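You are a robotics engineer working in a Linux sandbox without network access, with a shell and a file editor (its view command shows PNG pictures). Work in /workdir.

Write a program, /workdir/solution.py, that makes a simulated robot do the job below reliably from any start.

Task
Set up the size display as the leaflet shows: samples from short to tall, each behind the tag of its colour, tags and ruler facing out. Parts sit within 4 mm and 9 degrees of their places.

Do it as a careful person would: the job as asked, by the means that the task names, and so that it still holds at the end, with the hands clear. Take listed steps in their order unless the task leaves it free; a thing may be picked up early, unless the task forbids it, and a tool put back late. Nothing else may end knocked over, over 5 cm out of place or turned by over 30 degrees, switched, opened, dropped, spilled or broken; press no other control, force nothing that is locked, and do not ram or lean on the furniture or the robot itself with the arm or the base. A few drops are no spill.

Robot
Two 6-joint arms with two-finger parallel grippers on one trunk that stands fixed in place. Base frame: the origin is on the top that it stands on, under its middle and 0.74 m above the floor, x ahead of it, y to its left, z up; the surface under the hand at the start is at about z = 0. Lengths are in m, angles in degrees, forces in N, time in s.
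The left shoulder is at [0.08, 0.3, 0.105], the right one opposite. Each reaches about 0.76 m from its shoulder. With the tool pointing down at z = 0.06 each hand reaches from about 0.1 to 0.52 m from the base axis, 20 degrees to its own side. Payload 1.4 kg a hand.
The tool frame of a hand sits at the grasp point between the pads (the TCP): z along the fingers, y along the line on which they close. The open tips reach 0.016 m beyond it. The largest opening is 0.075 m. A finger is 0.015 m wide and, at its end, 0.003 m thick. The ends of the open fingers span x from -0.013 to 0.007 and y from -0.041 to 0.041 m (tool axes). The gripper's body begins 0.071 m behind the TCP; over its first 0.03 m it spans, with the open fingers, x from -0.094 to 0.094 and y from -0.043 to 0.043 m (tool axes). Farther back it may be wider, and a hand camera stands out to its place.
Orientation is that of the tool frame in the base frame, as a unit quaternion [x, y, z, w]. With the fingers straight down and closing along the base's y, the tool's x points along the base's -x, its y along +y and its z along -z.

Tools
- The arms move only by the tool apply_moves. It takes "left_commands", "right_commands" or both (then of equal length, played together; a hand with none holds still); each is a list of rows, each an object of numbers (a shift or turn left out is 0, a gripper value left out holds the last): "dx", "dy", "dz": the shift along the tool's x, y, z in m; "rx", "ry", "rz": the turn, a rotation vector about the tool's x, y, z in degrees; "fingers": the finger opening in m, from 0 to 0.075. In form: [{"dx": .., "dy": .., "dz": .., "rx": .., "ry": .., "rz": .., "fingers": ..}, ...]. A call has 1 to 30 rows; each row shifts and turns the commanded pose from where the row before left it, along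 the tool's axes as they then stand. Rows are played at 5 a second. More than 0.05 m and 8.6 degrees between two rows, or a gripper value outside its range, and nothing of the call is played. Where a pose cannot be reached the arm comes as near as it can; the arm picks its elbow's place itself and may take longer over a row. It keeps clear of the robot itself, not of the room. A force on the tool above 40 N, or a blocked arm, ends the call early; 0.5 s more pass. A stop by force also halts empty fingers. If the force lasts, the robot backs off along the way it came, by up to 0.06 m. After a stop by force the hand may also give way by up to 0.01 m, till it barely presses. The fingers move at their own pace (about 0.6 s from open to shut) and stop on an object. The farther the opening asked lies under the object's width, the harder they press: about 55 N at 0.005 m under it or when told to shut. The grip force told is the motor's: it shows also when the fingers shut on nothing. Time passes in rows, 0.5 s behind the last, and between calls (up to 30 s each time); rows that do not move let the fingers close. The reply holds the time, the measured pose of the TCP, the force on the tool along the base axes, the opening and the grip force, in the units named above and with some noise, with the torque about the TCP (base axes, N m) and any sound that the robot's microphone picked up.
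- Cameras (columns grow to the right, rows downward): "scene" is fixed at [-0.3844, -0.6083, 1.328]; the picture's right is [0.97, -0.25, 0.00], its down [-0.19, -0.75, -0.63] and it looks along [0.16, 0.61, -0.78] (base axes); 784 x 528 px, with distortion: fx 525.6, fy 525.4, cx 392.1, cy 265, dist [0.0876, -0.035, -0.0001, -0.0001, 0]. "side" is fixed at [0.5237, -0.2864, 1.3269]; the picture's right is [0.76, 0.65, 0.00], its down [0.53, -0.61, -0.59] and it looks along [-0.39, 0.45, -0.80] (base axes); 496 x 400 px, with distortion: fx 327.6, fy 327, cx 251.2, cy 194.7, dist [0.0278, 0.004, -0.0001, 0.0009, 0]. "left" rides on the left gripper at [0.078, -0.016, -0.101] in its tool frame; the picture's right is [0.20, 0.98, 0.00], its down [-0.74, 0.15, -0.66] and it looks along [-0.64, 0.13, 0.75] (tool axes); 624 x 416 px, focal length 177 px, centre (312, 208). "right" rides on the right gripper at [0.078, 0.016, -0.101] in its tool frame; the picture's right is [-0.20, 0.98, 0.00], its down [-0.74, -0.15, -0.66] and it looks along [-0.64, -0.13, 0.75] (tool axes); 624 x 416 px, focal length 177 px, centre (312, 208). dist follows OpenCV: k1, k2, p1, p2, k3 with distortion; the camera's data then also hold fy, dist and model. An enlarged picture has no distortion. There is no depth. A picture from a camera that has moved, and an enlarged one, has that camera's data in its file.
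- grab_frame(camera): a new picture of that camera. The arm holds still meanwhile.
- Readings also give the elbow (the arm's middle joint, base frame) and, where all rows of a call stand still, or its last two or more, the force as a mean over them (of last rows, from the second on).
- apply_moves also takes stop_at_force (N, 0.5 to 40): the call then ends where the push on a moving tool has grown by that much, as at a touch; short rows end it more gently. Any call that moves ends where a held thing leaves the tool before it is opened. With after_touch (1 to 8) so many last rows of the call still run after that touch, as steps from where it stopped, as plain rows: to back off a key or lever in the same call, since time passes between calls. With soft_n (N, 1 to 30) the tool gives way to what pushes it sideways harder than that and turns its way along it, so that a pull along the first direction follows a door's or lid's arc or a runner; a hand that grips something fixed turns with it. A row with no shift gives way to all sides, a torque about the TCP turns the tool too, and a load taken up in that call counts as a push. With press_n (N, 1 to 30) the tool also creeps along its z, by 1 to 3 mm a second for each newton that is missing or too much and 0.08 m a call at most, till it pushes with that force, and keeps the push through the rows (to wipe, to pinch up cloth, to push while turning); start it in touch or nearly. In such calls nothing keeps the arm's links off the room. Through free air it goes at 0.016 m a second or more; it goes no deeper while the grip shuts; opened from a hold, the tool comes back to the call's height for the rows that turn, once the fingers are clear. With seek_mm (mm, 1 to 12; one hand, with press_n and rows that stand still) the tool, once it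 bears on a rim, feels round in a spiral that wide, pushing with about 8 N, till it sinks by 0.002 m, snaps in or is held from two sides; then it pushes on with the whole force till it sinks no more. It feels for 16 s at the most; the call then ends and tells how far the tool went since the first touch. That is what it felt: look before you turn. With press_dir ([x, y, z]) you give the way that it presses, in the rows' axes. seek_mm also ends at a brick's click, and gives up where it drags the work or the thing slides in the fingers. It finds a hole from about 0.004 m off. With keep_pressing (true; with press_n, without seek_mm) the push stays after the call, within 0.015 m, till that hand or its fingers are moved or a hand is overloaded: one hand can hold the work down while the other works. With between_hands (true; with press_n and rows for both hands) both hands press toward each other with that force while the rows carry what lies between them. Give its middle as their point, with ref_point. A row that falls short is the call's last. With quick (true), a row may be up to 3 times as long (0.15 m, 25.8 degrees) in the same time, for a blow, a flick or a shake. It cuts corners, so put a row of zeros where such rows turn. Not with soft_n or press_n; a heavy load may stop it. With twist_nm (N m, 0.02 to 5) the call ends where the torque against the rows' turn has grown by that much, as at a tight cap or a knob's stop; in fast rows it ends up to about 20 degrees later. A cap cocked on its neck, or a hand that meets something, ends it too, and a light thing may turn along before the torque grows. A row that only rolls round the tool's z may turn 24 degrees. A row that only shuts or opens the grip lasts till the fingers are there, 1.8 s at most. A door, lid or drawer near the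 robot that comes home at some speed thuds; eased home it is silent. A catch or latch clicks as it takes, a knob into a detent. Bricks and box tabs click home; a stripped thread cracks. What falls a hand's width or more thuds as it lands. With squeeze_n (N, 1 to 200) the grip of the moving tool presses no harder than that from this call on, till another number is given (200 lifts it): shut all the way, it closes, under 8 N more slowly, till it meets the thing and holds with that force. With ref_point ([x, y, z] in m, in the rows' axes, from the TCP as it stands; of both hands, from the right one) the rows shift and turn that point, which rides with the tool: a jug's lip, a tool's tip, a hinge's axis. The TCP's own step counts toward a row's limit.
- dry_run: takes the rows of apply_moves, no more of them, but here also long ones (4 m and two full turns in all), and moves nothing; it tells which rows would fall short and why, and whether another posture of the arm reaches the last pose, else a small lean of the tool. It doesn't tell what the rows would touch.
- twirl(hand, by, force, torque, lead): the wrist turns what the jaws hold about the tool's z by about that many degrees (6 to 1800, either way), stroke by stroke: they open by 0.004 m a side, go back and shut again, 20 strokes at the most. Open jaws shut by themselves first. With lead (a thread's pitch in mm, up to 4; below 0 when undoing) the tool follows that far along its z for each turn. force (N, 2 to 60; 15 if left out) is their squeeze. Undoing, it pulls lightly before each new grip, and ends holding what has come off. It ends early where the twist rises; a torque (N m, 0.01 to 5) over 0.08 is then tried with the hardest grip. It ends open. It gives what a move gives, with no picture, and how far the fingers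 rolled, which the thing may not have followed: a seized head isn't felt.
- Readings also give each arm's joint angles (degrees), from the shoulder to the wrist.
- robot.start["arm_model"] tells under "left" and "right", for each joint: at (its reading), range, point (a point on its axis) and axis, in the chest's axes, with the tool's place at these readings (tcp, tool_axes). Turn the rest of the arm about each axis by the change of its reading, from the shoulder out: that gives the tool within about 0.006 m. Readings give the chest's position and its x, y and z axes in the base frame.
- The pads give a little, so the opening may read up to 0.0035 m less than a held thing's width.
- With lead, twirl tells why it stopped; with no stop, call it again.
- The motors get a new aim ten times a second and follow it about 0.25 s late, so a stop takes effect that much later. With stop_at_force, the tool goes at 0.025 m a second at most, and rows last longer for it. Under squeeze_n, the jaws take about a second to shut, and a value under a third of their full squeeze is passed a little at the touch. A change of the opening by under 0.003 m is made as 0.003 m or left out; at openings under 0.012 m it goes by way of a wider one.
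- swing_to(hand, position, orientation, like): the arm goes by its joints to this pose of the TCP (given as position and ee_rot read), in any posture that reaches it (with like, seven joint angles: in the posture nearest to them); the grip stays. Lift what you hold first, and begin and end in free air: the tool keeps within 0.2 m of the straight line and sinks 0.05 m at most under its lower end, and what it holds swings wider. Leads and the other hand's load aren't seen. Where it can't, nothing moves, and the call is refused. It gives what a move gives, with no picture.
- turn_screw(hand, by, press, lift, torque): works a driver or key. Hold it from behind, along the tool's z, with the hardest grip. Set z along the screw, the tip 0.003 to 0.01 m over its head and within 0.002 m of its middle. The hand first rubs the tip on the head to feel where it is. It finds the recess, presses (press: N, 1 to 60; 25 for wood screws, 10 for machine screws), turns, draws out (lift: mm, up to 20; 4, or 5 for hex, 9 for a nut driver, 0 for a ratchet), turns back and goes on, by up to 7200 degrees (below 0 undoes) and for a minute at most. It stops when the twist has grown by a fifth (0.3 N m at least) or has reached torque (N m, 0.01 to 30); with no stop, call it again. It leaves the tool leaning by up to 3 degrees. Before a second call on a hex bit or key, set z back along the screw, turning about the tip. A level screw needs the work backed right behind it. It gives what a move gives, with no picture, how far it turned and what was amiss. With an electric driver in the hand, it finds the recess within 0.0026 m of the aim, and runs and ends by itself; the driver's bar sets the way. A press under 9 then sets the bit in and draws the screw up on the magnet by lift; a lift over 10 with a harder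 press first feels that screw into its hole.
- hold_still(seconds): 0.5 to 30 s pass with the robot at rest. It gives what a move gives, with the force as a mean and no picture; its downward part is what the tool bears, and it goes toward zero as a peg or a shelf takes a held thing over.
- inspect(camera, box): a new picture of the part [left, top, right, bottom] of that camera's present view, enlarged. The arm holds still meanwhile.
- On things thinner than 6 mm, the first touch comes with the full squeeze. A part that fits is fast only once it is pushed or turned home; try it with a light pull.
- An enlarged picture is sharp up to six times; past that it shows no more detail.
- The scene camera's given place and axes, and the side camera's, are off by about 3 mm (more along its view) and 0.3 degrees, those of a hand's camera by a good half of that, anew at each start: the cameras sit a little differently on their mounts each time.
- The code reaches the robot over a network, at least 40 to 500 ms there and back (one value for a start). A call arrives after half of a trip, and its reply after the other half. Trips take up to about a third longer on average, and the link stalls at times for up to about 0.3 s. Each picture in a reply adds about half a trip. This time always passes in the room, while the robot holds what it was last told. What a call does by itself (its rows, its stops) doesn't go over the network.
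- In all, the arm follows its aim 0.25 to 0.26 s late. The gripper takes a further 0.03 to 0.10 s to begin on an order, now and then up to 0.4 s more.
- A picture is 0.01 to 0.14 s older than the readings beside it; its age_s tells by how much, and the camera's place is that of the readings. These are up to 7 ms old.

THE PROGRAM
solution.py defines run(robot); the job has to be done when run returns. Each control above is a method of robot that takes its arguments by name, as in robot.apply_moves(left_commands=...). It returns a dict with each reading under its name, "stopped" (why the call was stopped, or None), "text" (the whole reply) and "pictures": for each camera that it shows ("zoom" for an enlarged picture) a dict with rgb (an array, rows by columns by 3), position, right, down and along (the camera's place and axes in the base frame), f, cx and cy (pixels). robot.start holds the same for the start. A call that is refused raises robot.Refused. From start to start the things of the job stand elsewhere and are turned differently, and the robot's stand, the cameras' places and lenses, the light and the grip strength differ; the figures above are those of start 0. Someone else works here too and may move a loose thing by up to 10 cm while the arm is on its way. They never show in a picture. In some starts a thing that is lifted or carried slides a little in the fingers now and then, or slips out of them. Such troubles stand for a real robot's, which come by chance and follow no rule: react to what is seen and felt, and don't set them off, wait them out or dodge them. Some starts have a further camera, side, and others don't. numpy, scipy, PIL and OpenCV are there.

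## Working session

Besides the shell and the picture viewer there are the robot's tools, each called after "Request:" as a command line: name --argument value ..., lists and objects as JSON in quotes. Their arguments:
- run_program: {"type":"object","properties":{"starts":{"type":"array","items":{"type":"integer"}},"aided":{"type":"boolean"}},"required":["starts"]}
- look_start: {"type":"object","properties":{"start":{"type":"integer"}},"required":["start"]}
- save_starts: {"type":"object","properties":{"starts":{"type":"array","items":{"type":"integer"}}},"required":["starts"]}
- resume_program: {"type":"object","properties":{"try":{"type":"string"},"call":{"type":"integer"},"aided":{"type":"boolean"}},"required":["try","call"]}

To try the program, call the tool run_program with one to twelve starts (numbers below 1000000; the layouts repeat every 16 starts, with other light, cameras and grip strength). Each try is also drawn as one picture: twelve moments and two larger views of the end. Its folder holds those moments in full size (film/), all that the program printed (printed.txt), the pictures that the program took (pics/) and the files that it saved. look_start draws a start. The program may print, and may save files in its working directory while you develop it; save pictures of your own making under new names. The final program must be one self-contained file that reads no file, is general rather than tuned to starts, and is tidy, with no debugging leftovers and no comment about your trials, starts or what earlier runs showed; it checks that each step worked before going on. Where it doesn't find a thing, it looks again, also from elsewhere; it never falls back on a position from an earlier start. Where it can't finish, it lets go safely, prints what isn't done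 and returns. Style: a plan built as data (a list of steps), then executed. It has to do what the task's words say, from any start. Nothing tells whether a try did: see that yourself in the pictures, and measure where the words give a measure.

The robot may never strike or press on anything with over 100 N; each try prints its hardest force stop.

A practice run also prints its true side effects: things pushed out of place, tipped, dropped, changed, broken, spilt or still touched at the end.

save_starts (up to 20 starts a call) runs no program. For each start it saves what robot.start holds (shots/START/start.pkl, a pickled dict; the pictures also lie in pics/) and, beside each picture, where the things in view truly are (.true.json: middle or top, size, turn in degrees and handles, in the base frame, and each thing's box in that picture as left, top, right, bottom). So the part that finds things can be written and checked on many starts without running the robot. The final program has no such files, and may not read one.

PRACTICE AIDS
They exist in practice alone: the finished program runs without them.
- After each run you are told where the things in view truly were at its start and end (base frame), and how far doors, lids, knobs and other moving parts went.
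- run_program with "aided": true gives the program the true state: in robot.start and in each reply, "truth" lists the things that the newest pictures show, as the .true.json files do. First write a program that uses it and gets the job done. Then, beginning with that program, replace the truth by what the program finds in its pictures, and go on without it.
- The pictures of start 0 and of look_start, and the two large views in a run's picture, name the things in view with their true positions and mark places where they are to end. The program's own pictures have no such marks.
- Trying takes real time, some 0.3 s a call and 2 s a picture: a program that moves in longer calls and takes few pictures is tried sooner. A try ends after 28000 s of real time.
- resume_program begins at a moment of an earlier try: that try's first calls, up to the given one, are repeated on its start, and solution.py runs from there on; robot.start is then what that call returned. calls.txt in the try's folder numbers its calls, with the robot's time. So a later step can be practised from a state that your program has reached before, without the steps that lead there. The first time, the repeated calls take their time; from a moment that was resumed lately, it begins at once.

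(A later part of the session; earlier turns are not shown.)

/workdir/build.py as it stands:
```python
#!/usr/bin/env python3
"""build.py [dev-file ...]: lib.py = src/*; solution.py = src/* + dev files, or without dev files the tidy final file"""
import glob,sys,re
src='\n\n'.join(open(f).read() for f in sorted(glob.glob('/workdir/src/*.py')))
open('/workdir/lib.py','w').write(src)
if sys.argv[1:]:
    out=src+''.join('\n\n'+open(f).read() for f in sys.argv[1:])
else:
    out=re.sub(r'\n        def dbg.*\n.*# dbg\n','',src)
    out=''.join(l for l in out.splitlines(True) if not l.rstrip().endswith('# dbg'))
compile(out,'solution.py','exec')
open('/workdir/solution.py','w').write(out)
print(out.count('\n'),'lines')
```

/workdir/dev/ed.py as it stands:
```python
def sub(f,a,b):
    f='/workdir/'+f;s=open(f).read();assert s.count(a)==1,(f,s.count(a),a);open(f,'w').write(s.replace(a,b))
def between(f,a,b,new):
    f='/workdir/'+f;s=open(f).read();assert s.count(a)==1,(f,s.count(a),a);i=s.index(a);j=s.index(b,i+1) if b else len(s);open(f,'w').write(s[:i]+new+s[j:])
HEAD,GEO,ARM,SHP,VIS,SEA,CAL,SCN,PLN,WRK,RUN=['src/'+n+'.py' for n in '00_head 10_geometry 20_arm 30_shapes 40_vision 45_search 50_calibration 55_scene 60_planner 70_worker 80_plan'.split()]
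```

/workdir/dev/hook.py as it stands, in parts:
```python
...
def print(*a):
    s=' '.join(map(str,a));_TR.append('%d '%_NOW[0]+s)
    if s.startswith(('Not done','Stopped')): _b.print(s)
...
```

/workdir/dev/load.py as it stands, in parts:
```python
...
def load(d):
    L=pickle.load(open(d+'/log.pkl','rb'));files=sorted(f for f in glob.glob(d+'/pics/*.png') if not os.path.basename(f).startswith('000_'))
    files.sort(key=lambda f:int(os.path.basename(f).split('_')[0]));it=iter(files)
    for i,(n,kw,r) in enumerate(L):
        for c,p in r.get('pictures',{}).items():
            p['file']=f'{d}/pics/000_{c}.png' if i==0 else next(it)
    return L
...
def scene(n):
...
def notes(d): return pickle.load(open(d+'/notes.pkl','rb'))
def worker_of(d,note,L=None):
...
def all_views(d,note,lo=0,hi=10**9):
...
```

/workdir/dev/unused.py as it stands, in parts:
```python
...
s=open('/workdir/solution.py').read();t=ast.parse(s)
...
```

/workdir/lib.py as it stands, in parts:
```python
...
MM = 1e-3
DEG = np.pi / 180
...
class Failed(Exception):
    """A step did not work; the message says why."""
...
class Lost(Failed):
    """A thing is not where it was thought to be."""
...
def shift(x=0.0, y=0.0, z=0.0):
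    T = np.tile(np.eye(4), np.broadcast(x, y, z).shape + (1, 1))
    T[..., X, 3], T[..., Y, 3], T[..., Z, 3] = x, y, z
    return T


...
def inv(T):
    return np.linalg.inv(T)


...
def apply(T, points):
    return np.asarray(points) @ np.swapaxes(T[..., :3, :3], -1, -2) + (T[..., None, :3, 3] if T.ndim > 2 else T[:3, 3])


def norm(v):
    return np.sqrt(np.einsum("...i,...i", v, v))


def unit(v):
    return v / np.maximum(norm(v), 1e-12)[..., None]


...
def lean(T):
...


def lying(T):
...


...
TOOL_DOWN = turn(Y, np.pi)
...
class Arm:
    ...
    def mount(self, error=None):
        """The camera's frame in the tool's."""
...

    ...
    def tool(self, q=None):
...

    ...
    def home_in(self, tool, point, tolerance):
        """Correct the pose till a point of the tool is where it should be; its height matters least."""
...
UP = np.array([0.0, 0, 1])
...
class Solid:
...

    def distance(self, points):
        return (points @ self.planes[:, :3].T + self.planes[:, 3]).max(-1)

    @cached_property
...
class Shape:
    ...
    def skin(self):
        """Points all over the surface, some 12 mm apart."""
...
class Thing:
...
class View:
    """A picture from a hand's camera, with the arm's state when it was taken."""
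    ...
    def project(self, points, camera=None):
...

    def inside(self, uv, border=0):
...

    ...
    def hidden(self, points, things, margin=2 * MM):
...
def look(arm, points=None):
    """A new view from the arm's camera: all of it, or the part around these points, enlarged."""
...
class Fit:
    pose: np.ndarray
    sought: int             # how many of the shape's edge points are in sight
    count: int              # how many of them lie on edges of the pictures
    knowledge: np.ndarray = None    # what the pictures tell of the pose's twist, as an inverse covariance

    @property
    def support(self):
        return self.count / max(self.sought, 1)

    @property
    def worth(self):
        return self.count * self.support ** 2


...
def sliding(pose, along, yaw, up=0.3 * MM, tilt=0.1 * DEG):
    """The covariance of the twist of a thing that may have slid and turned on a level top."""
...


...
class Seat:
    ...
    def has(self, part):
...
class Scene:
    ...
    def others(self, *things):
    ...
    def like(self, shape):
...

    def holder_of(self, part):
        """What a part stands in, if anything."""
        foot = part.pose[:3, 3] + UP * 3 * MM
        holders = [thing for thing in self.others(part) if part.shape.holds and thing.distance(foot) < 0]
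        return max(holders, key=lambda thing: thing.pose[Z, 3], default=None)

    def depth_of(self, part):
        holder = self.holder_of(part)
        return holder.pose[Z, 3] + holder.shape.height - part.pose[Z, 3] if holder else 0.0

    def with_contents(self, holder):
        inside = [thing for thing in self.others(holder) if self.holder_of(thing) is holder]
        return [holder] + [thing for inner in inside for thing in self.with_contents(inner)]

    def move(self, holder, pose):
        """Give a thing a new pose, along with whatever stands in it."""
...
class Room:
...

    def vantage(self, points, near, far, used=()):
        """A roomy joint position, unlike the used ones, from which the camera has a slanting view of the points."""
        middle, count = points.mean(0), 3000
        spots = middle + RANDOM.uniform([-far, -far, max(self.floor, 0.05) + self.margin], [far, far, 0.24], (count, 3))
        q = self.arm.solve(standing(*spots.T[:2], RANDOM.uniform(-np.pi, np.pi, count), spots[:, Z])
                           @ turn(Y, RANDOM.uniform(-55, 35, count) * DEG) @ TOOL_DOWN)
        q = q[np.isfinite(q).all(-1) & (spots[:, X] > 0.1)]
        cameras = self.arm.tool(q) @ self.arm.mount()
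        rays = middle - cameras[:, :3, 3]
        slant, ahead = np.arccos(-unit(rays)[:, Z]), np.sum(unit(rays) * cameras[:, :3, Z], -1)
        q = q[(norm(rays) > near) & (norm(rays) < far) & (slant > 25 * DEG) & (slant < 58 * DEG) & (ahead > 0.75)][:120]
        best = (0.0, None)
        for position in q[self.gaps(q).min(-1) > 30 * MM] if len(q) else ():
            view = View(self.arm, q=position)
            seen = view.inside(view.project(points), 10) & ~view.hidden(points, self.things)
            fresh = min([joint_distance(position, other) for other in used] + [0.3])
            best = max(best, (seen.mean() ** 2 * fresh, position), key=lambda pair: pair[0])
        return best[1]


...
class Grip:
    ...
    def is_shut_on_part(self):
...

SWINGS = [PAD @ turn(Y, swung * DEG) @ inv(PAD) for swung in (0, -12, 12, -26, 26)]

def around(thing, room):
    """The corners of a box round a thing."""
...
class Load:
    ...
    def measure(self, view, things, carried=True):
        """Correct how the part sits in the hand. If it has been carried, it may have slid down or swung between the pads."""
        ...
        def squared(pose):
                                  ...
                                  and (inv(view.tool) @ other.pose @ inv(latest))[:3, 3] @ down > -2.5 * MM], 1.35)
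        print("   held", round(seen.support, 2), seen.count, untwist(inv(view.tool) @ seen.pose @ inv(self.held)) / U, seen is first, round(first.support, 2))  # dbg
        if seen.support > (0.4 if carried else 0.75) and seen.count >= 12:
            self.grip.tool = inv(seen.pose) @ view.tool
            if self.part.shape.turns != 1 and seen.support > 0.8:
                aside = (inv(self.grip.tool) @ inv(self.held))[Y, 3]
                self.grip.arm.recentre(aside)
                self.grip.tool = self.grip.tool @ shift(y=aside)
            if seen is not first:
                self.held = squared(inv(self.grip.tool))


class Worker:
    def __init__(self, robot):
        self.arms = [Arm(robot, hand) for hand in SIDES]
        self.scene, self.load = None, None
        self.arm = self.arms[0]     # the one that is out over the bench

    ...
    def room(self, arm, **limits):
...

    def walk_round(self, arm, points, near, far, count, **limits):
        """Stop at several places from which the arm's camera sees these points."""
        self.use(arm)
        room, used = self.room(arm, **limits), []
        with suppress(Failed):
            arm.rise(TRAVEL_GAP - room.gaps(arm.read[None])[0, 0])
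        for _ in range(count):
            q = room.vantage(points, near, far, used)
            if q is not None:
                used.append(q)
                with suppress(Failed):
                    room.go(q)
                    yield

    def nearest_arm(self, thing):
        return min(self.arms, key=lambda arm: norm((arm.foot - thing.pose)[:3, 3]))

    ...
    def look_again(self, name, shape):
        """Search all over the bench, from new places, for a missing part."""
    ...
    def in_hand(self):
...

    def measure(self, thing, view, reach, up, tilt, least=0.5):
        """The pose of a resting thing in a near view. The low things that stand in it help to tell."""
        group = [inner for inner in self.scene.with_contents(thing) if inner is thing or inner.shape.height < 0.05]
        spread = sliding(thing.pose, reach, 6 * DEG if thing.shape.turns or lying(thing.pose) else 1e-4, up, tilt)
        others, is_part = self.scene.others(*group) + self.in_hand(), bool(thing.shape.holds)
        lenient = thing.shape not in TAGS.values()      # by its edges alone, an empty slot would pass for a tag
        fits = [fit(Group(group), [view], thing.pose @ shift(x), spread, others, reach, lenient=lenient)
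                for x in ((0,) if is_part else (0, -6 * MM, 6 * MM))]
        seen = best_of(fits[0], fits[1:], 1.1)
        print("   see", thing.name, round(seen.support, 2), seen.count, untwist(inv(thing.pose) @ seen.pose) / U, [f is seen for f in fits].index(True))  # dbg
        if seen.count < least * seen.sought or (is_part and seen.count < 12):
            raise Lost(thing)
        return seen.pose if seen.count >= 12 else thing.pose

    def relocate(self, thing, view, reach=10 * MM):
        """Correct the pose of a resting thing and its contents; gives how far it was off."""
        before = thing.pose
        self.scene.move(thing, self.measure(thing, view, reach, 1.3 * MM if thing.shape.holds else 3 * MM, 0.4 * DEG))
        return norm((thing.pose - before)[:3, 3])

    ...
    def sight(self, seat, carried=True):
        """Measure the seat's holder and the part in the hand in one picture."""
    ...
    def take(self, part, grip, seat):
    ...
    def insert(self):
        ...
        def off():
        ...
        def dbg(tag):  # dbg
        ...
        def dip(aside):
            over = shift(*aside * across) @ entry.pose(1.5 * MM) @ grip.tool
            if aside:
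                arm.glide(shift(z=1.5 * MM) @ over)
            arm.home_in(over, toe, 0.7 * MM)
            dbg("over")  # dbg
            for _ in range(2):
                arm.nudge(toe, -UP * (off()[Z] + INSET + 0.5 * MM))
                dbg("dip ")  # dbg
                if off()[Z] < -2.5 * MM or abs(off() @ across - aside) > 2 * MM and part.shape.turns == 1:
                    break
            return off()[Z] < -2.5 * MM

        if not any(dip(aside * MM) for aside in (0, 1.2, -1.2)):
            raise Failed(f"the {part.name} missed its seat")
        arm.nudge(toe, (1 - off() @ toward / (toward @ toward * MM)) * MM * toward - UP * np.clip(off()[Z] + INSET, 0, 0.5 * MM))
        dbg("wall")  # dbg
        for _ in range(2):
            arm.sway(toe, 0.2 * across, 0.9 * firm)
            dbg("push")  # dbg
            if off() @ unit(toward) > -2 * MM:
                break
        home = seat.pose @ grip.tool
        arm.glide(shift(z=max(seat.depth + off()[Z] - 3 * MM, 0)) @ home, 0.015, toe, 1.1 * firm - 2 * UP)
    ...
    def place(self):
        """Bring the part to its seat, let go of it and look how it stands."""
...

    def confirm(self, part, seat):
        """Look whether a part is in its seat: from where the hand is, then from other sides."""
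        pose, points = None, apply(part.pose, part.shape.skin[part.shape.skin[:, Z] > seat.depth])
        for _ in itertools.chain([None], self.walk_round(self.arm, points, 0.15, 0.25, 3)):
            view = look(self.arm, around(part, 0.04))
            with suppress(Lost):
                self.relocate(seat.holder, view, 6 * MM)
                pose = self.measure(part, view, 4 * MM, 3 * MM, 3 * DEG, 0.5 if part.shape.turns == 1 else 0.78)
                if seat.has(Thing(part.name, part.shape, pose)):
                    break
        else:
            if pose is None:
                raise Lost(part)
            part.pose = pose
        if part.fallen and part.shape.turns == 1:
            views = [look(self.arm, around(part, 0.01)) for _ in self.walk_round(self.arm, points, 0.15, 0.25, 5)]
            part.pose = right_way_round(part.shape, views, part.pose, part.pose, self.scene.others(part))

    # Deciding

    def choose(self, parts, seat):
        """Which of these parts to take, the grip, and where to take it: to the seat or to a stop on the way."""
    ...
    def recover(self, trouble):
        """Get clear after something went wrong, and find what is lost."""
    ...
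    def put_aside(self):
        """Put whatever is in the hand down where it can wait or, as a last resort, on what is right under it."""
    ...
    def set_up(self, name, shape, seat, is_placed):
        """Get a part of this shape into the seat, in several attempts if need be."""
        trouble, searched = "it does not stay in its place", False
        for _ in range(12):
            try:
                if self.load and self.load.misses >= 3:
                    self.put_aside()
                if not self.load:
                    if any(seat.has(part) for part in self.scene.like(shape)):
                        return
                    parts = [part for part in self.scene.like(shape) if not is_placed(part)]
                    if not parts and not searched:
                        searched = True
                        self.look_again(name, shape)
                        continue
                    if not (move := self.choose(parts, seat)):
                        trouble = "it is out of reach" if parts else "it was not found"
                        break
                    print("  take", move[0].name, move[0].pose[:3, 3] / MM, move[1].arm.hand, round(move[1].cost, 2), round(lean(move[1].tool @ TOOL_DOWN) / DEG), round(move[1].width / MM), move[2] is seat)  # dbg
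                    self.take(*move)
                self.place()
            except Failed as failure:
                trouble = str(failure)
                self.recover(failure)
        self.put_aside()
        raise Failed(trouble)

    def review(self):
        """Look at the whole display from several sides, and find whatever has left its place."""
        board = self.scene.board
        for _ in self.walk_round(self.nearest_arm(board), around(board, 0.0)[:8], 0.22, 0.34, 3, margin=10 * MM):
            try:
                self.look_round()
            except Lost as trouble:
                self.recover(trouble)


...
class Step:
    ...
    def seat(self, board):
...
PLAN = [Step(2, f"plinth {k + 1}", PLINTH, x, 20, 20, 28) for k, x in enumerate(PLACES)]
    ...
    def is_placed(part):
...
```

```bash
cd /workdir/dev; export OMP_NUM_THREADS=1; cat > e21.py <<'E'
from ed import *
# depth by the lower end
between(SCN,"    def holder_of(self, part):","    def with_contents","""    def holder_of(self, part):
        \"\"\"What a part stands in, if anything.\"\"\"
        holders = [thing for thing in self.others(part) if part.shape.holds and thing.distance(part.lower_end + UP * 3 * MM) < 0]
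        return max(holders, key=lambda thing: thing.pose[Z, 3], default=None)

    def depth_of(self, part):
        holder = self.holder_of(part)
        return holder.pose[Z, 3] + holder.shape.height - part.lower_end[Z] if holder else 0.0

""")
sub(SHP,"""    def distance(self, points):
        return self.shape.distance(apply(inv(self.pose), points))
""","""    @property
    def lower_end(self):
        return min(apply(self.pose, np.outer([0, 2], self.shape.middle)), key=lambda end: end[Z])

    def distance(self, points):
        return self.shape.distance(apply(inv(self.pose), points))
""")
# face-on views
sub(PLN,"""    def vantage(self, points, near, far, used=()):
        \"\"\"A roomy joint position, unlike the used ones, from which the camera has a slanting view of the points.\"\"\"""",
"""    def vantage(self, points, near, far, used=(), face=UP):
        \"\"\"A roomy joint position, unlike the used ones, from which the camera has a slanting view of the points and this face.\"\"\"""")
sub(PLN,"""        q = q[(norm(rays) > near) & (norm(rays) < far) & (slant > 25 * DEG) & (slant < 58 * DEG) & (ahead > 0.75)][:120]
""","""        q = q[(norm(rays) > near) & (norm(rays) < far) & (slant > 25 * DEG) & (slant < 58 * DEG) & (ahead > 0.75)
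              & (np.abs(unit(rays) @ face) > 0.4)][:120]
""")
sub(WRK,"def walk_round(self, arm, points, near, far, count, **limits):","def walk_round(self, arm, points, near, far, count, face=UP, **limits):")
sub(WRK,"q = room.vantage(points, near, far, used)","q = room.vantage(points, near, far, used, face)")
sub(WRK,"def measure(self, thing, view, reach, up, tilt, least=0.5):","def measure(self, thing, view, reach, spread, least=0.5):")
sub(WRK,"""        spread = sliding(thing.pose, reach, 6 * DEG if thing.shape.turns or lying(thing.pose) else 1e-4, up, tilt)
""","")
sub(WRK,"""        before = thing.pose
        self.scene.move(thing, self.measure(thing, view, reach, 1.3 * MM if thing.shape.holds else 3 * MM, 0.4 * DEG))
""","""        before, yaw = thing.pose, 6 * DEG if thing.shape.turns or lying(thing.pose) else 1e-4
        spread = sliding(before, reach, yaw, 1.3 * MM if thing.shape.holds else 3 * MM, 0.4 * DEG)
        self.scene.move(thing, self.measure(thing, view, reach, spread))
""")
between(WRK,"    def confirm(self, part, seat):","        if part.fallen","""    def confirm(self, part, seat):
        \"\"\"Look whether a part is in its seat: from where the hand is, then from other sides. A thin one should show its face.\"\"\"
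        pose, points = None, apply(part.pose, part.shape.skin[part.shape.skin[:, Z] > seat.depth])
        thin, face = part.shape.turns == 1, UP
        spread = sliding(part.pose, 4 * MM, 6 * DEG if part.shape.turns else 1e-4, 3 * MM, 3 * DEG)
        if thin:
            face, spread = part.pose[:3, Y], [3 * MM, 1 * MM, 3 * MM, 2 * DEG, 3 * DEG, 2 * DEG]
        for _ in itertools.chain([None], self.walk_round(self.arm, points, 0.15, 0.25, 4, face)):
            view, pose = look(self.arm, around(part, 0.05 if thin else 0.04)), None if thin else pose
            with suppress(Lost):
                self.relocate(seat.holder, view, 6 * MM)
                pose = self.measure(part, view, 4 * MM, spread, 0.5 if thin else 0.78)
                slant = abs(unit(view.camera[:3, 3] - points.mean(0)) @ face)
                if seat.has(Thing(part.name, part.shape, pose)) and (slant > 0.3 or not thin):
                    break
        else:
            if pose is None:
                raise Lost(part)
            part.pose = pose
""")
sub(WRK,"        if part.fallen and part.shape.turns == 1:","        if part.fallen and thin:")
sub(WRK,"self.walk_round(self.arm, points, 0.15, 0.25, 5)]","self.walk_round(self.arm, points, 0.15, 0.25, 5, face)]")
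# an early touch
sub(WRK,"""            if seen is not first:
                self.held = squared(inv(self.grip.tool))
""","""            if seen is not first:
                self.held = squared(inv(self.grip.tool))

    def lower(self, toe, height):
        \"\"\"The toe has touched down early by this height. The camera can't tell distances along its line of sight.\"\"\"
        ray = (toe - self.grip.arm.mount()[:3, 3]) * [1, 0, 1]
        step = shift(*ray * height / max(-self.grip.arm.tool()[Z, :3] @ ray, 0.5 * norm(ray)))
        self.held, self.grip.tool = step @ self.held, self.grip.tool @ inv(step)
""")
sub(WRK,"""            arm.home_in(over, toe, 0.7 * MM)
            dbg("over")  # dbg
""","""            try:
                arm.home_in(over, toe, 0.7 * MM)
            except Failed:
                if off()[Z] < 3 * MM:
                    raise
                return False
            dbg("over")  # dbg
""")
sub(WRK,"""            raise Failed(f"the {part.name} missed its seat")
""","""            if part.shape.turns == 1 and 2 * MM < off()[Z] < 12 * MM and not self.load.misses % 2:
                self.load.lower(toe, off()[Z])
            raise Failed(f"the {part.name} missed its seat")
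""")
# more tries before a part is put aside; a time limit
sub(WRK,"self.load.misses >= 3:","self.load.misses >= 4:")
sub(WRK,"""    def nearest_arm(self, thing):""","""    def check_time(self):
        if max(arm.clock for arm in self.arms) > TIME_LIMIT:
            raise Failed("the time allowed for the job is up")

    def nearest_arm(self, thing):""")
sub(WRK,"SWINGS = [","TIME_LIMIT = 3600       # seconds after which no further attempt is begun\nSWINGS = [")
between(WRK,"        trouble, searched = ","    def review","""        trouble, searched = "it does not stay in its place", False
        for _ in range(12):
            try:
                if self.load and self.load.misses >= 4:
                    self.put_aside()
                if not self.load and any(seat.has(part) for part in self.scene.like(shape)):
                    return
                if max(arm.clock for arm in self.arms) > TIME_LIMIT:
                    trouble = "the time allowed for the job is up"
                    break
                if not self.load:
                    parts = [part for part in self.scene.like(shape) if not is_placed(part)]
                    if not parts and not searched:
                        searched = True
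                        self.look_again(name, shape)
                        continue
                    if not (move := self.choose(parts, seat)):
                        trouble = "it is out of reach" if parts else "it was not found"
                        break
                    print("  take", move[0].name, move[0].pose[:3, 3] / MM, move[1].arm.hand, round(move[1].cost, 2), round(lean(move[1].tool @ TOOL_DOWN) / DEG), round(move[1].width / MM), move[2] is seat)  # dbg
                    self.take(*move)
                self.place()
            except Failed as failure:
                trouble = str(failure)
                self.recover(failure)
        self.put_aside()
        raise Failed(trouble)

""")
between(WRK,"    def check_time(self):","    def nearest_arm","")
E
python3 e21.py; cd ..; python3 build.py; python3 dev/unused.py; cd dev; cat > t_cf.py <<'E'
from load import *
import lib,time
lib.print=lambda *a:None
L0=pickle.load(open('/workdir/runs/029_start169/log.pkl','rb'))[:700]
print([ (n,'clock' in r) for n,k,r in L0 if n in('start','swing_to')][:3],all('clock' in r for n,k,r in L0 if n in('apply_moves','swing_to') and 'refused' not in r))
for d in sorted(glob.glob('/workdir/runs/02[569]_*')):
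    if not os.path.exists(d+'/notes.pkl'): continue
    N=[n for n in notes(d) if 'things' in n][:1]
    if not N: continue
    w=worker_of(d,N[0],[(0,0,L0[0][2])]);S=w.scene;B=S.board
    S.things=[t for t in S.things if not t.shape.holds]+[Thing(s.what,s.shape,s.seat(B).pose) for s in PLAN];row=[]
    for part in S.things[-6:]:
        pts=apply(part.pose,part.shape.skin[part.shape.skin[:,2]>.012]);a=w.nearest_arm(part);r=w.room(a);k=0;sm=[]
        for _ in range(2):
            q=r.vantage(pts,.15,.25,[],part.pose[:3,1])
            if q is not None:
                v=View(a,q=q);sm.append((v.inside(v.project(pts),10)&~v.hidden(pts,S.others(part))).mean())
        row.append('%d:%.1f'%(len(sm),min(sm+[1])))
    print(d[-12:],int(d.split('start')[1])%16,row)
E
time python3 t_cf.py
```

```text
2208 lines
once: ['__post_init__', 'run']
outline {'eye'}
undefined: set()
long: 3 143 prints 4 dbg 0
[('start', True), ('swing_to', True), ('swing_to', True)] True
025_start130 2 ['2:0.9', '2:0.7', '2:1.0', '2:1.0', '2:0.8', '2:1.0']
025_start132 4 ['2:1.0', '2:1.0', '2:1.0', '2:1.0', '2:1.0', '2:1.0']
025_start134 6 ['2:0.9', '2:1.0', '2:1.0', '2:1.0', '2:1.0', '2:1.0']
025_start136 8 ['2:0.5', '2:0.3', '2:1.0', '2:0.8', '1:0.1', '2:0.8']
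025_start139 11 ['2:0.9', '2:1.0', '2:1.0', '2:1.0', '2:1.0', '2:1.0']
025_start140 12 ['2:0.9', '2:1.0', '2:1.0', '2:1.0', '2:1.0', '2:1.0']
025_start141 13 ['2:0.9', '2:1.0', '2:1.0', '2:1.0', '2:1.0', '2:1.0']
026_start142 14 ['2:0.9', '2:1.0', '2:1.0', '2:1.0', '2:1.0', '2:1.0']
026_start143 15 ['2:0.9', '2:1.0', '2:1.0', '2:1.0', '2:1.0', '2:1.0']
026_start146 2 ['2:0.9', '2:1.0', '2:1.0', '2:1.0', '2:1.0', '2:1.0']
026_start147 3 ['2:1.0', '2:1.0', '2:0.8', '2:1.0', '2:0.8', '2:1.0']
026_start149 5 ['2:1.0', '2:1.0', '2:1.0', '2:1.0', '2:1.0', '2:1.0']
026_start150 6 ['2:0.9', '2:1.0', '2:1.0', '2:1.0', '2:1.0', '2:1.0']
026_start157 13 ['2:1.0', '2:1.0', '2:1.0', '2:1.0', '2:1.0', '2:1.0']
029_start160 0 ['2:1.0', '2:1.0', '2:1.0', '2:1.0', '2:1.0', '2:1.0']
029_start168 8 ['2:0.9', '2:1.0', '2:0.9', '2:0.9', '1:1.0', '2:1.0']
029_start169 9 ['2:0.9', '2:1.0', '2:1.0', '2:1.0', '2:1.0', '2:1.0']
029_start172 12 ['2:1.0', '2:1.0', '2:1.0', '2:1.0', '2:1.0', '2:1.0']
029_start173 13 ['2:1.0', '2:1.0', '2:1.0', '2:1.0', '2:1.0', '2:1.0']
real	0m12.296s
user	0m11.836s
sys	0m0.377s
```

```bash
cd /workdir/dev; export OMP_NUM_THREADS=1; cat > e22.py <<'E'
from ed import *
sub(WRK,"""            view, pose = look(self.arm, around(part, 0.05 if thin else 0.04)), None if thin else pose
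""","""            view = look(self.arm, around(part, 0.05 if thin else 0.04))
            if thin and view.hidden(points, self.scene.others(part, seat.holder)).mean() < 0.4:
                pose = None     # a clear view overrules the earlier ones
""")
sub(WRK,"if off()[Z] < 3 * MM:","if off()[Z] < 3 * MM or not grip.is_shut_on_part():")
sub(WRK,"and not self.load.misses % 2:","and not self.load.misses:")
E
python3 e22.py; cd ..; python3 build.py; python3 dev/unused.py; cp solution.py tmp/solution_030.py; cd dev; cat > t_sm.py <<'E'
from load import *
import lib
lib.print=print
d='/workdir/runs/029_start168';L=load(d);N=[n for n in notes(d) if 'things' in n];print([(n['call'],n['tag'][:20]) for n in N])
n=[n for n in N if n['call']==1046][0];w=worker_of(d,n,L);ld=w.load;toe=apply(inv(ld.grip.tool),np.array([.018,0,0]))
a=w.in_hand()[0].pose.copy();ld.lower(toe,.005);print((w.in_hand()[0].pose-a)[:3,3]/MM)
w.load=None;V=all_views(d,n,1030,1034);S=w.scene
print([(t.name,round(S.depth_of(t)/MM)) for t in S.things])
for v in V: v.arm=w.arm
lib.look=lambda *a:V[-1];w.walk_round=lambda *a,**k:iter([None])
for st in PLAN:
    for p in S.like(st.shape):
        if st.seat(S.board).has(p) and st.what in("match case's tag","pill capsule's tag","plinth 3","monocular"):
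            try: w.confirm(p,st.seat(S.board));print(st.what,st.seat(S.board).has(p))
            except Lost as e: print(st.what,e)
E
python3 t_sm.py 2>&1 | cut -c1-400
```

```text
2210 lines
once: ['run', '__post_init__']
outline {'eye'}
undefined: set()
long: 3 143 prints 4 dbg 0
[(201, 'choose'), (271, 'the plinth did not g'), (415, 'the plinth did not g'), (675, 'the ruler did not go'), (698, 'the ruler did not go'), (784, "the key light's tag "), (882, "the key light's tag "), (915, 'choose'), (1046, "the monocular's tag "), (1115, 'choose'), (1127, 'choose'), (1127, 'choose')]
[-0.076 -1.686 -5.   ]
[('board', 0), ('leaflet', 0), ('leaflet', 0), ('leaflet', 0), ('rack', 0), ('penlight tag', 12), ('tray', 0), ('plinth', 8), ('plinth', 8), ('plinth', 8), ('plinth', 8), ('plinth', 8), ('key light', 18), ('pill capsule', 18), ('match case', 18), ('monocular', 18), ('penlight', 18), ('ruler', 20), ('key light tag', 0), ('pill capsule tag', 12), ('match case tag', 12)]
   see board 0.68 59 [-1.857 -0.244 -0.313 -0.04  -0.048 -0.231] 0
   see plinth 0.8 12 [ 0.277  0.985  0.164 -0.6   -0.693 -0.365] 0
plinth 3 True
   see board 0.63 53 [ 0.007  0.007 -0.003  0.017  0.027 -0.009] 0
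   see monocular 0.83 44 [-0.196 -0.499 -0.792  0.353  0.122 -0.001] 0
monocular True
   see board 0.63 53 [-0.01   0.006  0.029  0.016  0.02  -0.   ] 0
   see pill capsule tag 0.0 0 [ 0. -0.  0.  0. -0. -0.] 0
   see board 0.63 53 [-0.009  0.003  0.015  0.016  0.015  0.001] 0
   see pill capsule tag 0.0 0 [ 0.  0.  0.  0. -0.  0.] 0
pill capsule's tag the pill capsule tag is not where it was
   see board 0.63 53 [-0.004  0.006  0.014  0.016  0.009 -0.001] 0
   see match case tag 0.0 0 [ 0.  0.  0.  0. -0. -0.] 0
   see board 0.63 53 [-0.005  0.005  0.009  0.011  0.009 -0.001] 0
   see match case tag 0.0 0 [ 0.  0.  0.  0.  0. -0.] 0
match case's tag the match case tag is not where it was
```

Request:
run_program --starts '[174,175,176,184,188,189]'

```text
start 174: the program ran to its end; ended at 1464 s after 926 calls; force stops 0; side effects: none; picture: runs/030_start174/film.png
truly, at the start (base frame, m): display board middle [0.36, 0.296, 0.014], turned -85.0 degrees; short ruler middle [0.235, 0.406, 0.087], turned -86.0 degrees; plinth middle [0.14, 0.408, 0.014], turned -23.0 degrees; key light middle [0.156, 0.222, 0.027], turned 148.0 degrees; size tag middle [0.249, 0.197, 0.032], turned -86.0 degrees; plinth middle [0.26, 0.631, 0.014], turned -115.0 degrees; pill capsule middle [0.183, 0.026, 0.034], turned -115.0 degrees; size tag middle [0.237, 0.356, 0.032], turned -86.0 degrees; plinth middle [0.321, 0.57, 0.014], turned -180.0 degrees; match case middle [0.474, 0.367, 0.042], turned 48.0 degrees; size tag middle [0.253, 0.145, 0.032], turned -86.0 degrees; plinth middle [0.365, 0.506, 0.014], turned 174.0 degrees; monocular middle [0.196, 0.075, 0.05], turned 116.0 degrees; size tag middle [0.241, 0.303, 0.032], turned -86.0 degrees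; plinth middle [0.54, 0.607, 0.014], turned 46.0 degrees; penlight middle [0.412, 0.033, 0.066], turned -86.0 degrees
truly, at the end (base frame, m): display board middle [0.36, 0.296, 0.014], turned -85.0 degrees; short ruler middle [0.368, 0.433, 0.091], turned -85.0 degrees; plinth middle [0.391, 0.171, 0.034], turned -85.0 degrees; key light middle [0.372, 0.383, 0.057], turned -116.0 degrees; size tag middle [0.313, 0.378, 0.036], turned -85.0 degrees; plinth middle [0.372, 0.383, 0.034], turned 5.0 degrees; pill capsule middle [0.377, 0.329, 0.064], turned -94.0 degrees; size tag middle [0.319, 0.324, 0.036], turned -85.0 degrees; plinth middle [0.377, 0.329, 0.034], turned 5.0 degrees; match case middle [0.381, 0.278, 0.072], turned -21.0 degrees; size tag middle [0.322, 0.271, 0.036], turned -85.0 degrees; plinth middle [0.382, 0.277, 0.034], turned 5.0 degrees; monocular middle [0.386, 0.224, 0.08], turned 168.0 degrees; size tag middle [0.326, 0.219, 0.036], turned -85.0 degrees; plinth middle [0.386, 0.223, 0.034], turned -85.0 degrees; penlight middle [0.391, 0.171, 0.091], turned -124.0 degrees
Placing: plinth 1.
Placing: plinth 2.
Placing: plinth 3.
Placing: plinth 4.
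Placing: plinth 5.
Placing: key light.
Placing: pill capsule.
Placing: match case.
Placing: monocular.
Placing: penlight.
Placing: ruler.
Placing: key light's tag.
Placing: pill capsule's tag.
Placing: match case's tag.
Placing: monocular's tag.
Recovering, as the monocular's tag did not go in.
Placing: penlight's tag.

start 175: the program ran to its end; ended at 1286 s after 904 calls; force stops 0; side effects: none; picture: runs/030_start175/film.png
truly, at the start (base frame, m): display board middle [0.43, 0.299, 0.014], turned -83.0 degrees; short ruler middle [0.256, 0.497, 0.087], turned -89.0 degrees; plinth middle [0.181, 0.582, 0.014], turned 13.0 degrees; key light middle [0.492, 0.042, 0.027], turned -46.0 degrees; size tag middle [0.257, 0.288, 0.032], turned -89.0 degrees; plinth middle [0.319, 0.351, 0.014], turned -179.0 degrees; pill capsule middle [0.396, -0.057, 0.034], turned 125.0 degrees; size tag middle [0.255, 0.447, 0.032], turned -89.0 degrees; plinth middle [0.344, 0.57, 0.014], turned -113.0 degrees; match case middle [0.149, 0.125, 0.042], turned 35.0 degrees; size tag middle [0.258, 0.235, 0.032], turned -89.0 degrees; plinth middle [0.258, 0.58, 0.014], turned 87.0 degrees; monocular middle [0.317, 0.216, 0.05], turned 174.0 degrees; size tag middle [0.256, 0.394, 0.032], turned -89.0 degrees; plinth middle [0.13, 0.425, 0.014], turned 93.0 degrees; penlight middle [0.352, 0.069, 0.066], turned -97.0 degrees
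truly, at the end (base frame, m): display board middle [0.43, 0.299, 0.014], turned -83.0 degrees; short ruler middle [0.434, 0.435, 0.091], turned -83.0 degrees; plinth middle [0.439, 0.385, 0.034], turned 97.0 degrees; key light middle [0.439, 0.385, 0.057], turned 80.0 degrees; size tag middle [0.381, 0.378, 0.036], turned -83.0 degrees; plinth middle [0.452, 0.28, 0.034], turned 97.0 degrees; pill capsule middle [0.445, 0.333, 0.064], turned 71.0 degrees; size tag middle [0.386, 0.325, 0.036], turned -83.0 degrees; plinth middle [0.446, 0.333, 0.034], turned 97.0 degrees; match case middle [0.452, 0.28, 0.072], turned 12.0 degrees; size tag middle [0.393, 0.273, 0.036], turned -83.0 degrees; plinth middle [0.465, 0.174, 0.034], turned 7.0 degrees; monocular middle [0.458, 0.228, 0.08], turned 120.0 degrees; size tag middle [0.4, 0.221, 0.036], turned -83.0 degrees; plinth middle [0.458, 0.227, 0.034], turned 7.0 degrees; penlight middle [0.464, 0.174, 0.091], turned -106.0 degrees
Placing: plinth 1.
Placing: plinth 2.
Placing: plinth 3.
Placing: plinth 4.
Placing: plinth 5.
Placing: key light.
Placing: pill capsule.
Placing: match case.
Placing: monocular.
Placing: penlight.
Placing: ruler.
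Placing: key light's tag.
Placing: pill capsule's tag.
Placing: match case's tag.
Placing: monocular's tag.
Placing: penlight's tag.

start 176: the program ran to its end; ended at 1450 s after 976 calls; force stops 0; side effects: none; picture: runs/030_start176/film.png
truly, at the start (base frame, m): display board middle [0.307, 0.172, 0.014], turned -88.0 degrees; short ruler middle [0.207, 0.309, 0.087], turned -90.0 degrees; plinth middle [0.12, 0.539, 0.014], turned -10.0 degrees; key light middle [0.228, -0.188, 0.027], turned 173.0 degrees; size tag middle [0.207, 0.1, 0.032], turned -90.0 degrees; plinth middle [0.123, 0.42, 0.014], turned 108.0 degrees; pill capsule middle [0.407, 0.087, 0.034], turned 175.0 degrees; size tag middle [0.206, 0.259, 0.032], turned -90.0 degrees; plinth middle [0.382, 0.455, 0.014], turned 6.0 degrees; match case middle [0.144, -0.083, 0.042], turned 52.0 degrees; size tag middle [0.207, 0.047, 0.032], turned -90.0 degrees; plinth middle [0.42, 0.171, 0.014], turned -148.0 degrees; monocular middle [0.096, 0.068, 0.05], turned -26.0 degrees; size tag middle [0.206, 0.206, 0.032], turned -90.0 degrees; plinth middle [0.222, 0.436, 0.014], turned -36.0 degrees; penlight middle [0.321, -0.04, 0.066], turned -91.0 degrees
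truly, at the end (base frame, m): display board middle [0.307, 0.172, 0.014], turned -88.0 degrees; short ruler middle [0.326, 0.307, 0.09], turned -88.0 degrees; plinth middle [0.324, 0.257, 0.034], turned -88.0 degrees; key light middle [0.323, 0.257, 0.057], turned -66.0 degrees; size tag middle [0.264, 0.255, 0.036], turned -89.0 degrees; plinth middle [0.33, 0.046, 0.034], turned 92.0 degrees; pill capsule middle [0.326, 0.204, 0.064], turned 102.0 degrees; size tag middle [0.266, 0.202, 0.036], turned -88.0 degrees; plinth middle [0.327, 0.151, 0.034], turned -88.0 degrees; match case middle [0.327, 0.151, 0.072], turned 39.0 degrees; size tag middle [0.267, 0.149, 0.036], turned -88.0 degrees; plinth middle [0.329, 0.099, 0.034], turned -178.0 degrees; monocular middle [0.328, 0.099, 0.08], turned -69.0 degrees; size tag middle [0.269, 0.097, 0.036], turned -88.0 degrees; plinth middle [0.325, 0.204, 0.034], turned -88.0 degrees; penlight middle [0.33, 0.047, 0.091], turned -133.0 degrees
Placing: plinth 1.
Placing: plinth 2.
Placing: plinth 3.
Placing: plinth 4.
Recovering, as the plinth is not where it was.
Placing: plinth 5.
Placing: key light.
Placing: pill capsule.
Placing: match case.
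Placing: monocular.
Placing: penlight.
Placing: ruler.
Placing: key light's tag.
Placing: pill capsule's tag.
Placing: match case's tag.
Placing: monocular's tag.
Recovering, as the monocular's tag did not go in.
Placing: penlight's tag.

start 184: the program ran to its end; ended at 1454 s after 876 calls; force stops 0; side effects: none; picture: runs/030_start184/film.png
truly, at the start (base frame, m): display board middle [0.458, 0.353, 0.014], turned 87.0 degrees; short ruler middle [0.236, 0.507, 0.087], turned -87.0 degrees; plinth middle [0.418, 0.603, 0.014], turned 145.0 degrees; key light middle [0.119, 0.183, 0.027], turned 114.0 degrees; size tag middle [0.245, 0.298, 0.032], turned -87.0 degrees; plinth middle [0.204, 0.577, 0.014], turned 21.0 degrees; pill capsule middle [0.503, 0.044, 0.034], turned -57.0 degrees; size tag middle [0.237, 0.457, 0.032], turned -87.0 degrees; plinth middle [0.129, 0.409, 0.014], turned -72.0 degrees; match case middle [0.32, 0.38, 0.042], turned 100.0 degrees; size tag middle [0.247, 0.245, 0.032], turned -87.0 degrees; plinth middle [0.283, 0.671, 0.014], turned 145.0 degrees; size tag middle [0.24, 0.404, 0.032], turned -87.0 degrees; plinth middle [0.378, 0.801, 0.014], turned -116.0 degrees; penlight middle [0.352, 0.145, 0.066], turned -92.0 degrees; size tag middle [0.242, 0.351, 0.032], turned -87.0 degrees
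truly, at the end (base frame, m): display board middle [0.458, 0.353, 0.014], turned 87.0 degrees; short ruler middle [0.433, 0.22, 0.09], turned 87.0 degrees; plinth middle [0.432, 0.269, 0.034], turned 87.0 degrees; key light middle [0.431, 0.269, 0.057], turned 170.0 degrees; size tag middle [0.492, 0.266, 0.036], turned 87.0 degrees; plinth middle [0.441, 0.428, 0.034], turned 87.0 degrees; pill capsule middle [0.435, 0.323, 0.064], turned -91.0 degrees; size tag middle [0.495, 0.319, 0.036], turned 86.0 degrees; plinth middle [0.445, 0.482, 0.034], turned 87.0 degrees; match case middle [0.438, 0.375, 0.072], turned 6.0 degrees; size tag middle [0.499, 0.372, 0.036], turned 87.0 degrees; plinth middle [0.435, 0.323, 0.034], turned 177.0 degrees; monocular middle [0.441, 0.428, 0.08], turned 70.0 degrees; size tag middle [0.502, 0.424, 0.036], turned 86.0 degrees; plinth middle [0.438, 0.375, 0.034], turned -93.0 degrees; penlight middle [0.444, 0.482, 0.091], turned -50.0 degrees
Placing: plinth 1.
Placing: plinth 2.
Placing: plinth 3.
Placing: plinth 4.
Placing: plinth 5.
Placing: key light.
Placing: pill capsule.
Placing: match case.
Placing: monocular.
Placing: penlight.
Placing: ruler.
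Placing: key light's tag.
Placing: pill capsule's tag.
Placing: match case's tag.
Placing: monocular's tag.
Placing: penlight's tag.

start 188: the program ran to its end; ended at 1506 s after 967 calls; force stops 0; side effects: none; picture: runs/030_start188/film.png
truly, at the start (base frame, m): display board middle [0.33, 0.052, 0.014], turned -83.0 degrees; short ruler middle [0.209, 0.182, 0.087], turned -90.0 degrees; plinth middle [0.458, 0.277, 0.014], turned -162.0 degrees; key light middle [0.496, -0.254, 0.027], turned 88.0 degrees; size tag middle [0.207, -0.027, 0.032], turned -90.0 degrees; plinth middle [0.318, 0.31, 0.014], turned -147.0 degrees; pill capsule middle [0.142, -0.065, 0.034], turned 112.0 degrees; size tag middle [0.207, 0.132, 0.032], turned -90.0 degrees; plinth middle [0.091, 0.067, 0.014], turned 64.0 degrees; match case middle [0.087, -0.055, 0.042], turned -2.0 degrees; size tag middle [0.207, -0.08, 0.032], turned -90.0 degrees; plinth middle [0.156, 0.294, 0.014], turned 72.0 degrees; monocular middle [0.173, -0.207, 0.05], turned 13.0 degrees; size tag middle [0.207, 0.079, 0.032], turned -90.0 degrees; plinth middle [0.282, 0.415, 0.014], turned 13.0 degrees; penlight middle [0.305, -0.195, 0.066], turned -90.0 degrees
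truly, at the end (base frame, m): display board middle [0.33, 0.052, 0.014], turned -83.0 degrees; short ruler middle [0.333, 0.188, 0.091], turned -82.0 degrees; plinth middle [0.358, -0.02, 0.034], turned -173.0 degrees; key light middle [0.338, 0.139, 0.057], turned 75.0 degrees; size tag middle [0.279, 0.131, 0.036], turned -83.0 degrees; plinth middle [0.338, 0.139, 0.034], turned -173.0 degrees; pill capsule middle [0.345, 0.087, 0.064], turned 28.0 degrees; size tag middle [0.286, 0.078, 0.036], turned -83.0 degrees; plinth middle [0.352, 0.033, 0.034], turned 7.0 degrees; match case middle [0.351, 0.034, 0.072], turned -71.0 degrees; size tag middle [0.293, 0.025, 0.036], turned -83.0 degrees; plinth middle [0.366, -0.072, 0.034], turned -173.0 degrees; monocular middle [0.358, -0.02, 0.08], turned -148.0 degrees; size tag middle [0.299, -0.026, 0.036], turned -83.0 degrees; plinth middle [0.345, 0.087, 0.034], turned -173.0 degrees; penlight middle [0.366, -0.073, 0.091], turned -39.0 degrees
Placing: plinth 1.
Placing: plinth 2.
Placing: plinth 3.
Placing: plinth 4.
Placing: plinth 5.
Placing: key light.
Placing: pill capsule.
Placing: match case.
Placing: monocular.
Placing: penlight.
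Placing: ruler.
Placing: key light's tag.
Placing: pill capsule's tag.
Placing: match case's tag.
Placing: monocular's tag.
Placing: penlight's tag.

start 189: the program ran to its end; ended at 1374 s after 928 calls; force stops 0; side effects: none; picture: runs/030_start189/film.png
truly, at the start (base frame, m): display board middle [0.411, 0.255, 0.014], turned -92.0 degrees; short ruler middle [0.257, 0.415, 0.087], turned -90.0 degrees; plinth middle [0.387, 0.541, 0.014], turned 50.0 degrees; key light middle [0.272, -0.066, 0.027], turned -146.0 degrees; size tag middle [0.255, 0.206, 0.032], turned -90.0 degrees; plinth middle [0.4, 0.458, 0.014], turned 146.0 degrees; pill capsule middle [0.315, 0.295, 0.034], turned 74.0 degrees; size tag middle [0.255, 0.365, 0.032], turned -90.0 degrees; plinth middle [0.186, 0.394, 0.014], turned -20.0 degrees; match case middle [0.191, 0.177, 0.042], turned 142.0 degrees; size tag middle [0.255, 0.153, 0.032], turned -90.0 degrees; plinth middle [0.333, 0.628, 0.014], turned 71.0 degrees; monocular middle [0.28, 0.087, 0.05], turned 76.0 degrees; size tag middle [0.255, 0.312, 0.032], turned -90.0 degrees; plinth middle [0.212, 0.507, 0.014], turned 20.0 degrees; penlight middle [0.355, 0.055, 0.066], turned -90.0 degrees
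truly, at the end (base frame, m): display board middle [0.411, 0.255, 0.014], turned -92.0 degrees; short ruler middle [0.435, 0.389, 0.091], turned -92.0 degrees; plinth middle [0.43, 0.234, 0.034], turned -2.0 degrees; key light middle [0.432, 0.34, 0.057], turned -58.0 degrees; size tag middle [0.373, 0.342, 0.036], turned -93.0 degrees; plinth middle [0.428, 0.18, 0.034], turned -2.0 degrees; pill capsule middle [0.43, 0.286, 0.064], turned 13.0 degrees; size tag middle [0.373, 0.288, 0.036], turned -92.0 degrees; plinth middle [0.426, 0.127, 0.034], turned -92.0 degrees; match case middle [0.429, 0.234, 0.072], turned 95.0 degrees; size tag middle [0.37, 0.235, 0.036], turned -92.0 degrees; plinth middle [0.433, 0.34, 0.034], turned 88.0 degrees; monocular middle [0.427, 0.18, 0.08], turned 135.0 degrees; size tag middle [0.369, 0.182, 0.036], turned -92.0 degrees; plinth middle [0.431, 0.286, 0.034], turned -92.0 degrees; penlight middle [0.426, 0.127, 0.091], turned -106.0 degrees
Placing: plinth 1.
Placing: plinth 2.
Placing: plinth 3.
Placing: plinth 4.
Placing: plinth 5.
Placing: key light.
Placing: pill capsule.
Placing: match case.
Placing: monocular.
Placing: penlight.
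Placing: ruler.
Placing: key light's tag.
Placing: pill capsule's tag.
Placing: match case's tag.
Placing: monocular's tag.
Placing: penlight's tag.
```

```bash
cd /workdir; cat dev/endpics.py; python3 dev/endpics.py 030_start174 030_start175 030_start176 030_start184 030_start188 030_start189
```

```text
import sys,glob,os,cv2,numpy as np
rows=[]
for d in sys.argv[1:]:
    F=sorted(glob.glob('/workdir/runs/%s/pics/*.png'%d),key=lambda f:int(os.path.basename(f).split('_')[0]))[-4:]
    T=[cv2.resize(cv2.imread(f),(468,312),interpolation=cv2.INTER_AREA) for f in F]
    cv2.putText(T[0],d[-3:],(5,25),0,.9,(255,0,255),2);rows.append(np.hstack(T))
cv2.imwrite('/workdir/tmp/a.png',np.vstack(rows[:4]))
if rows[4:]: cv2.imwrite('/workdir/tmp/b.png',np.vstack(rows[4:]))
```

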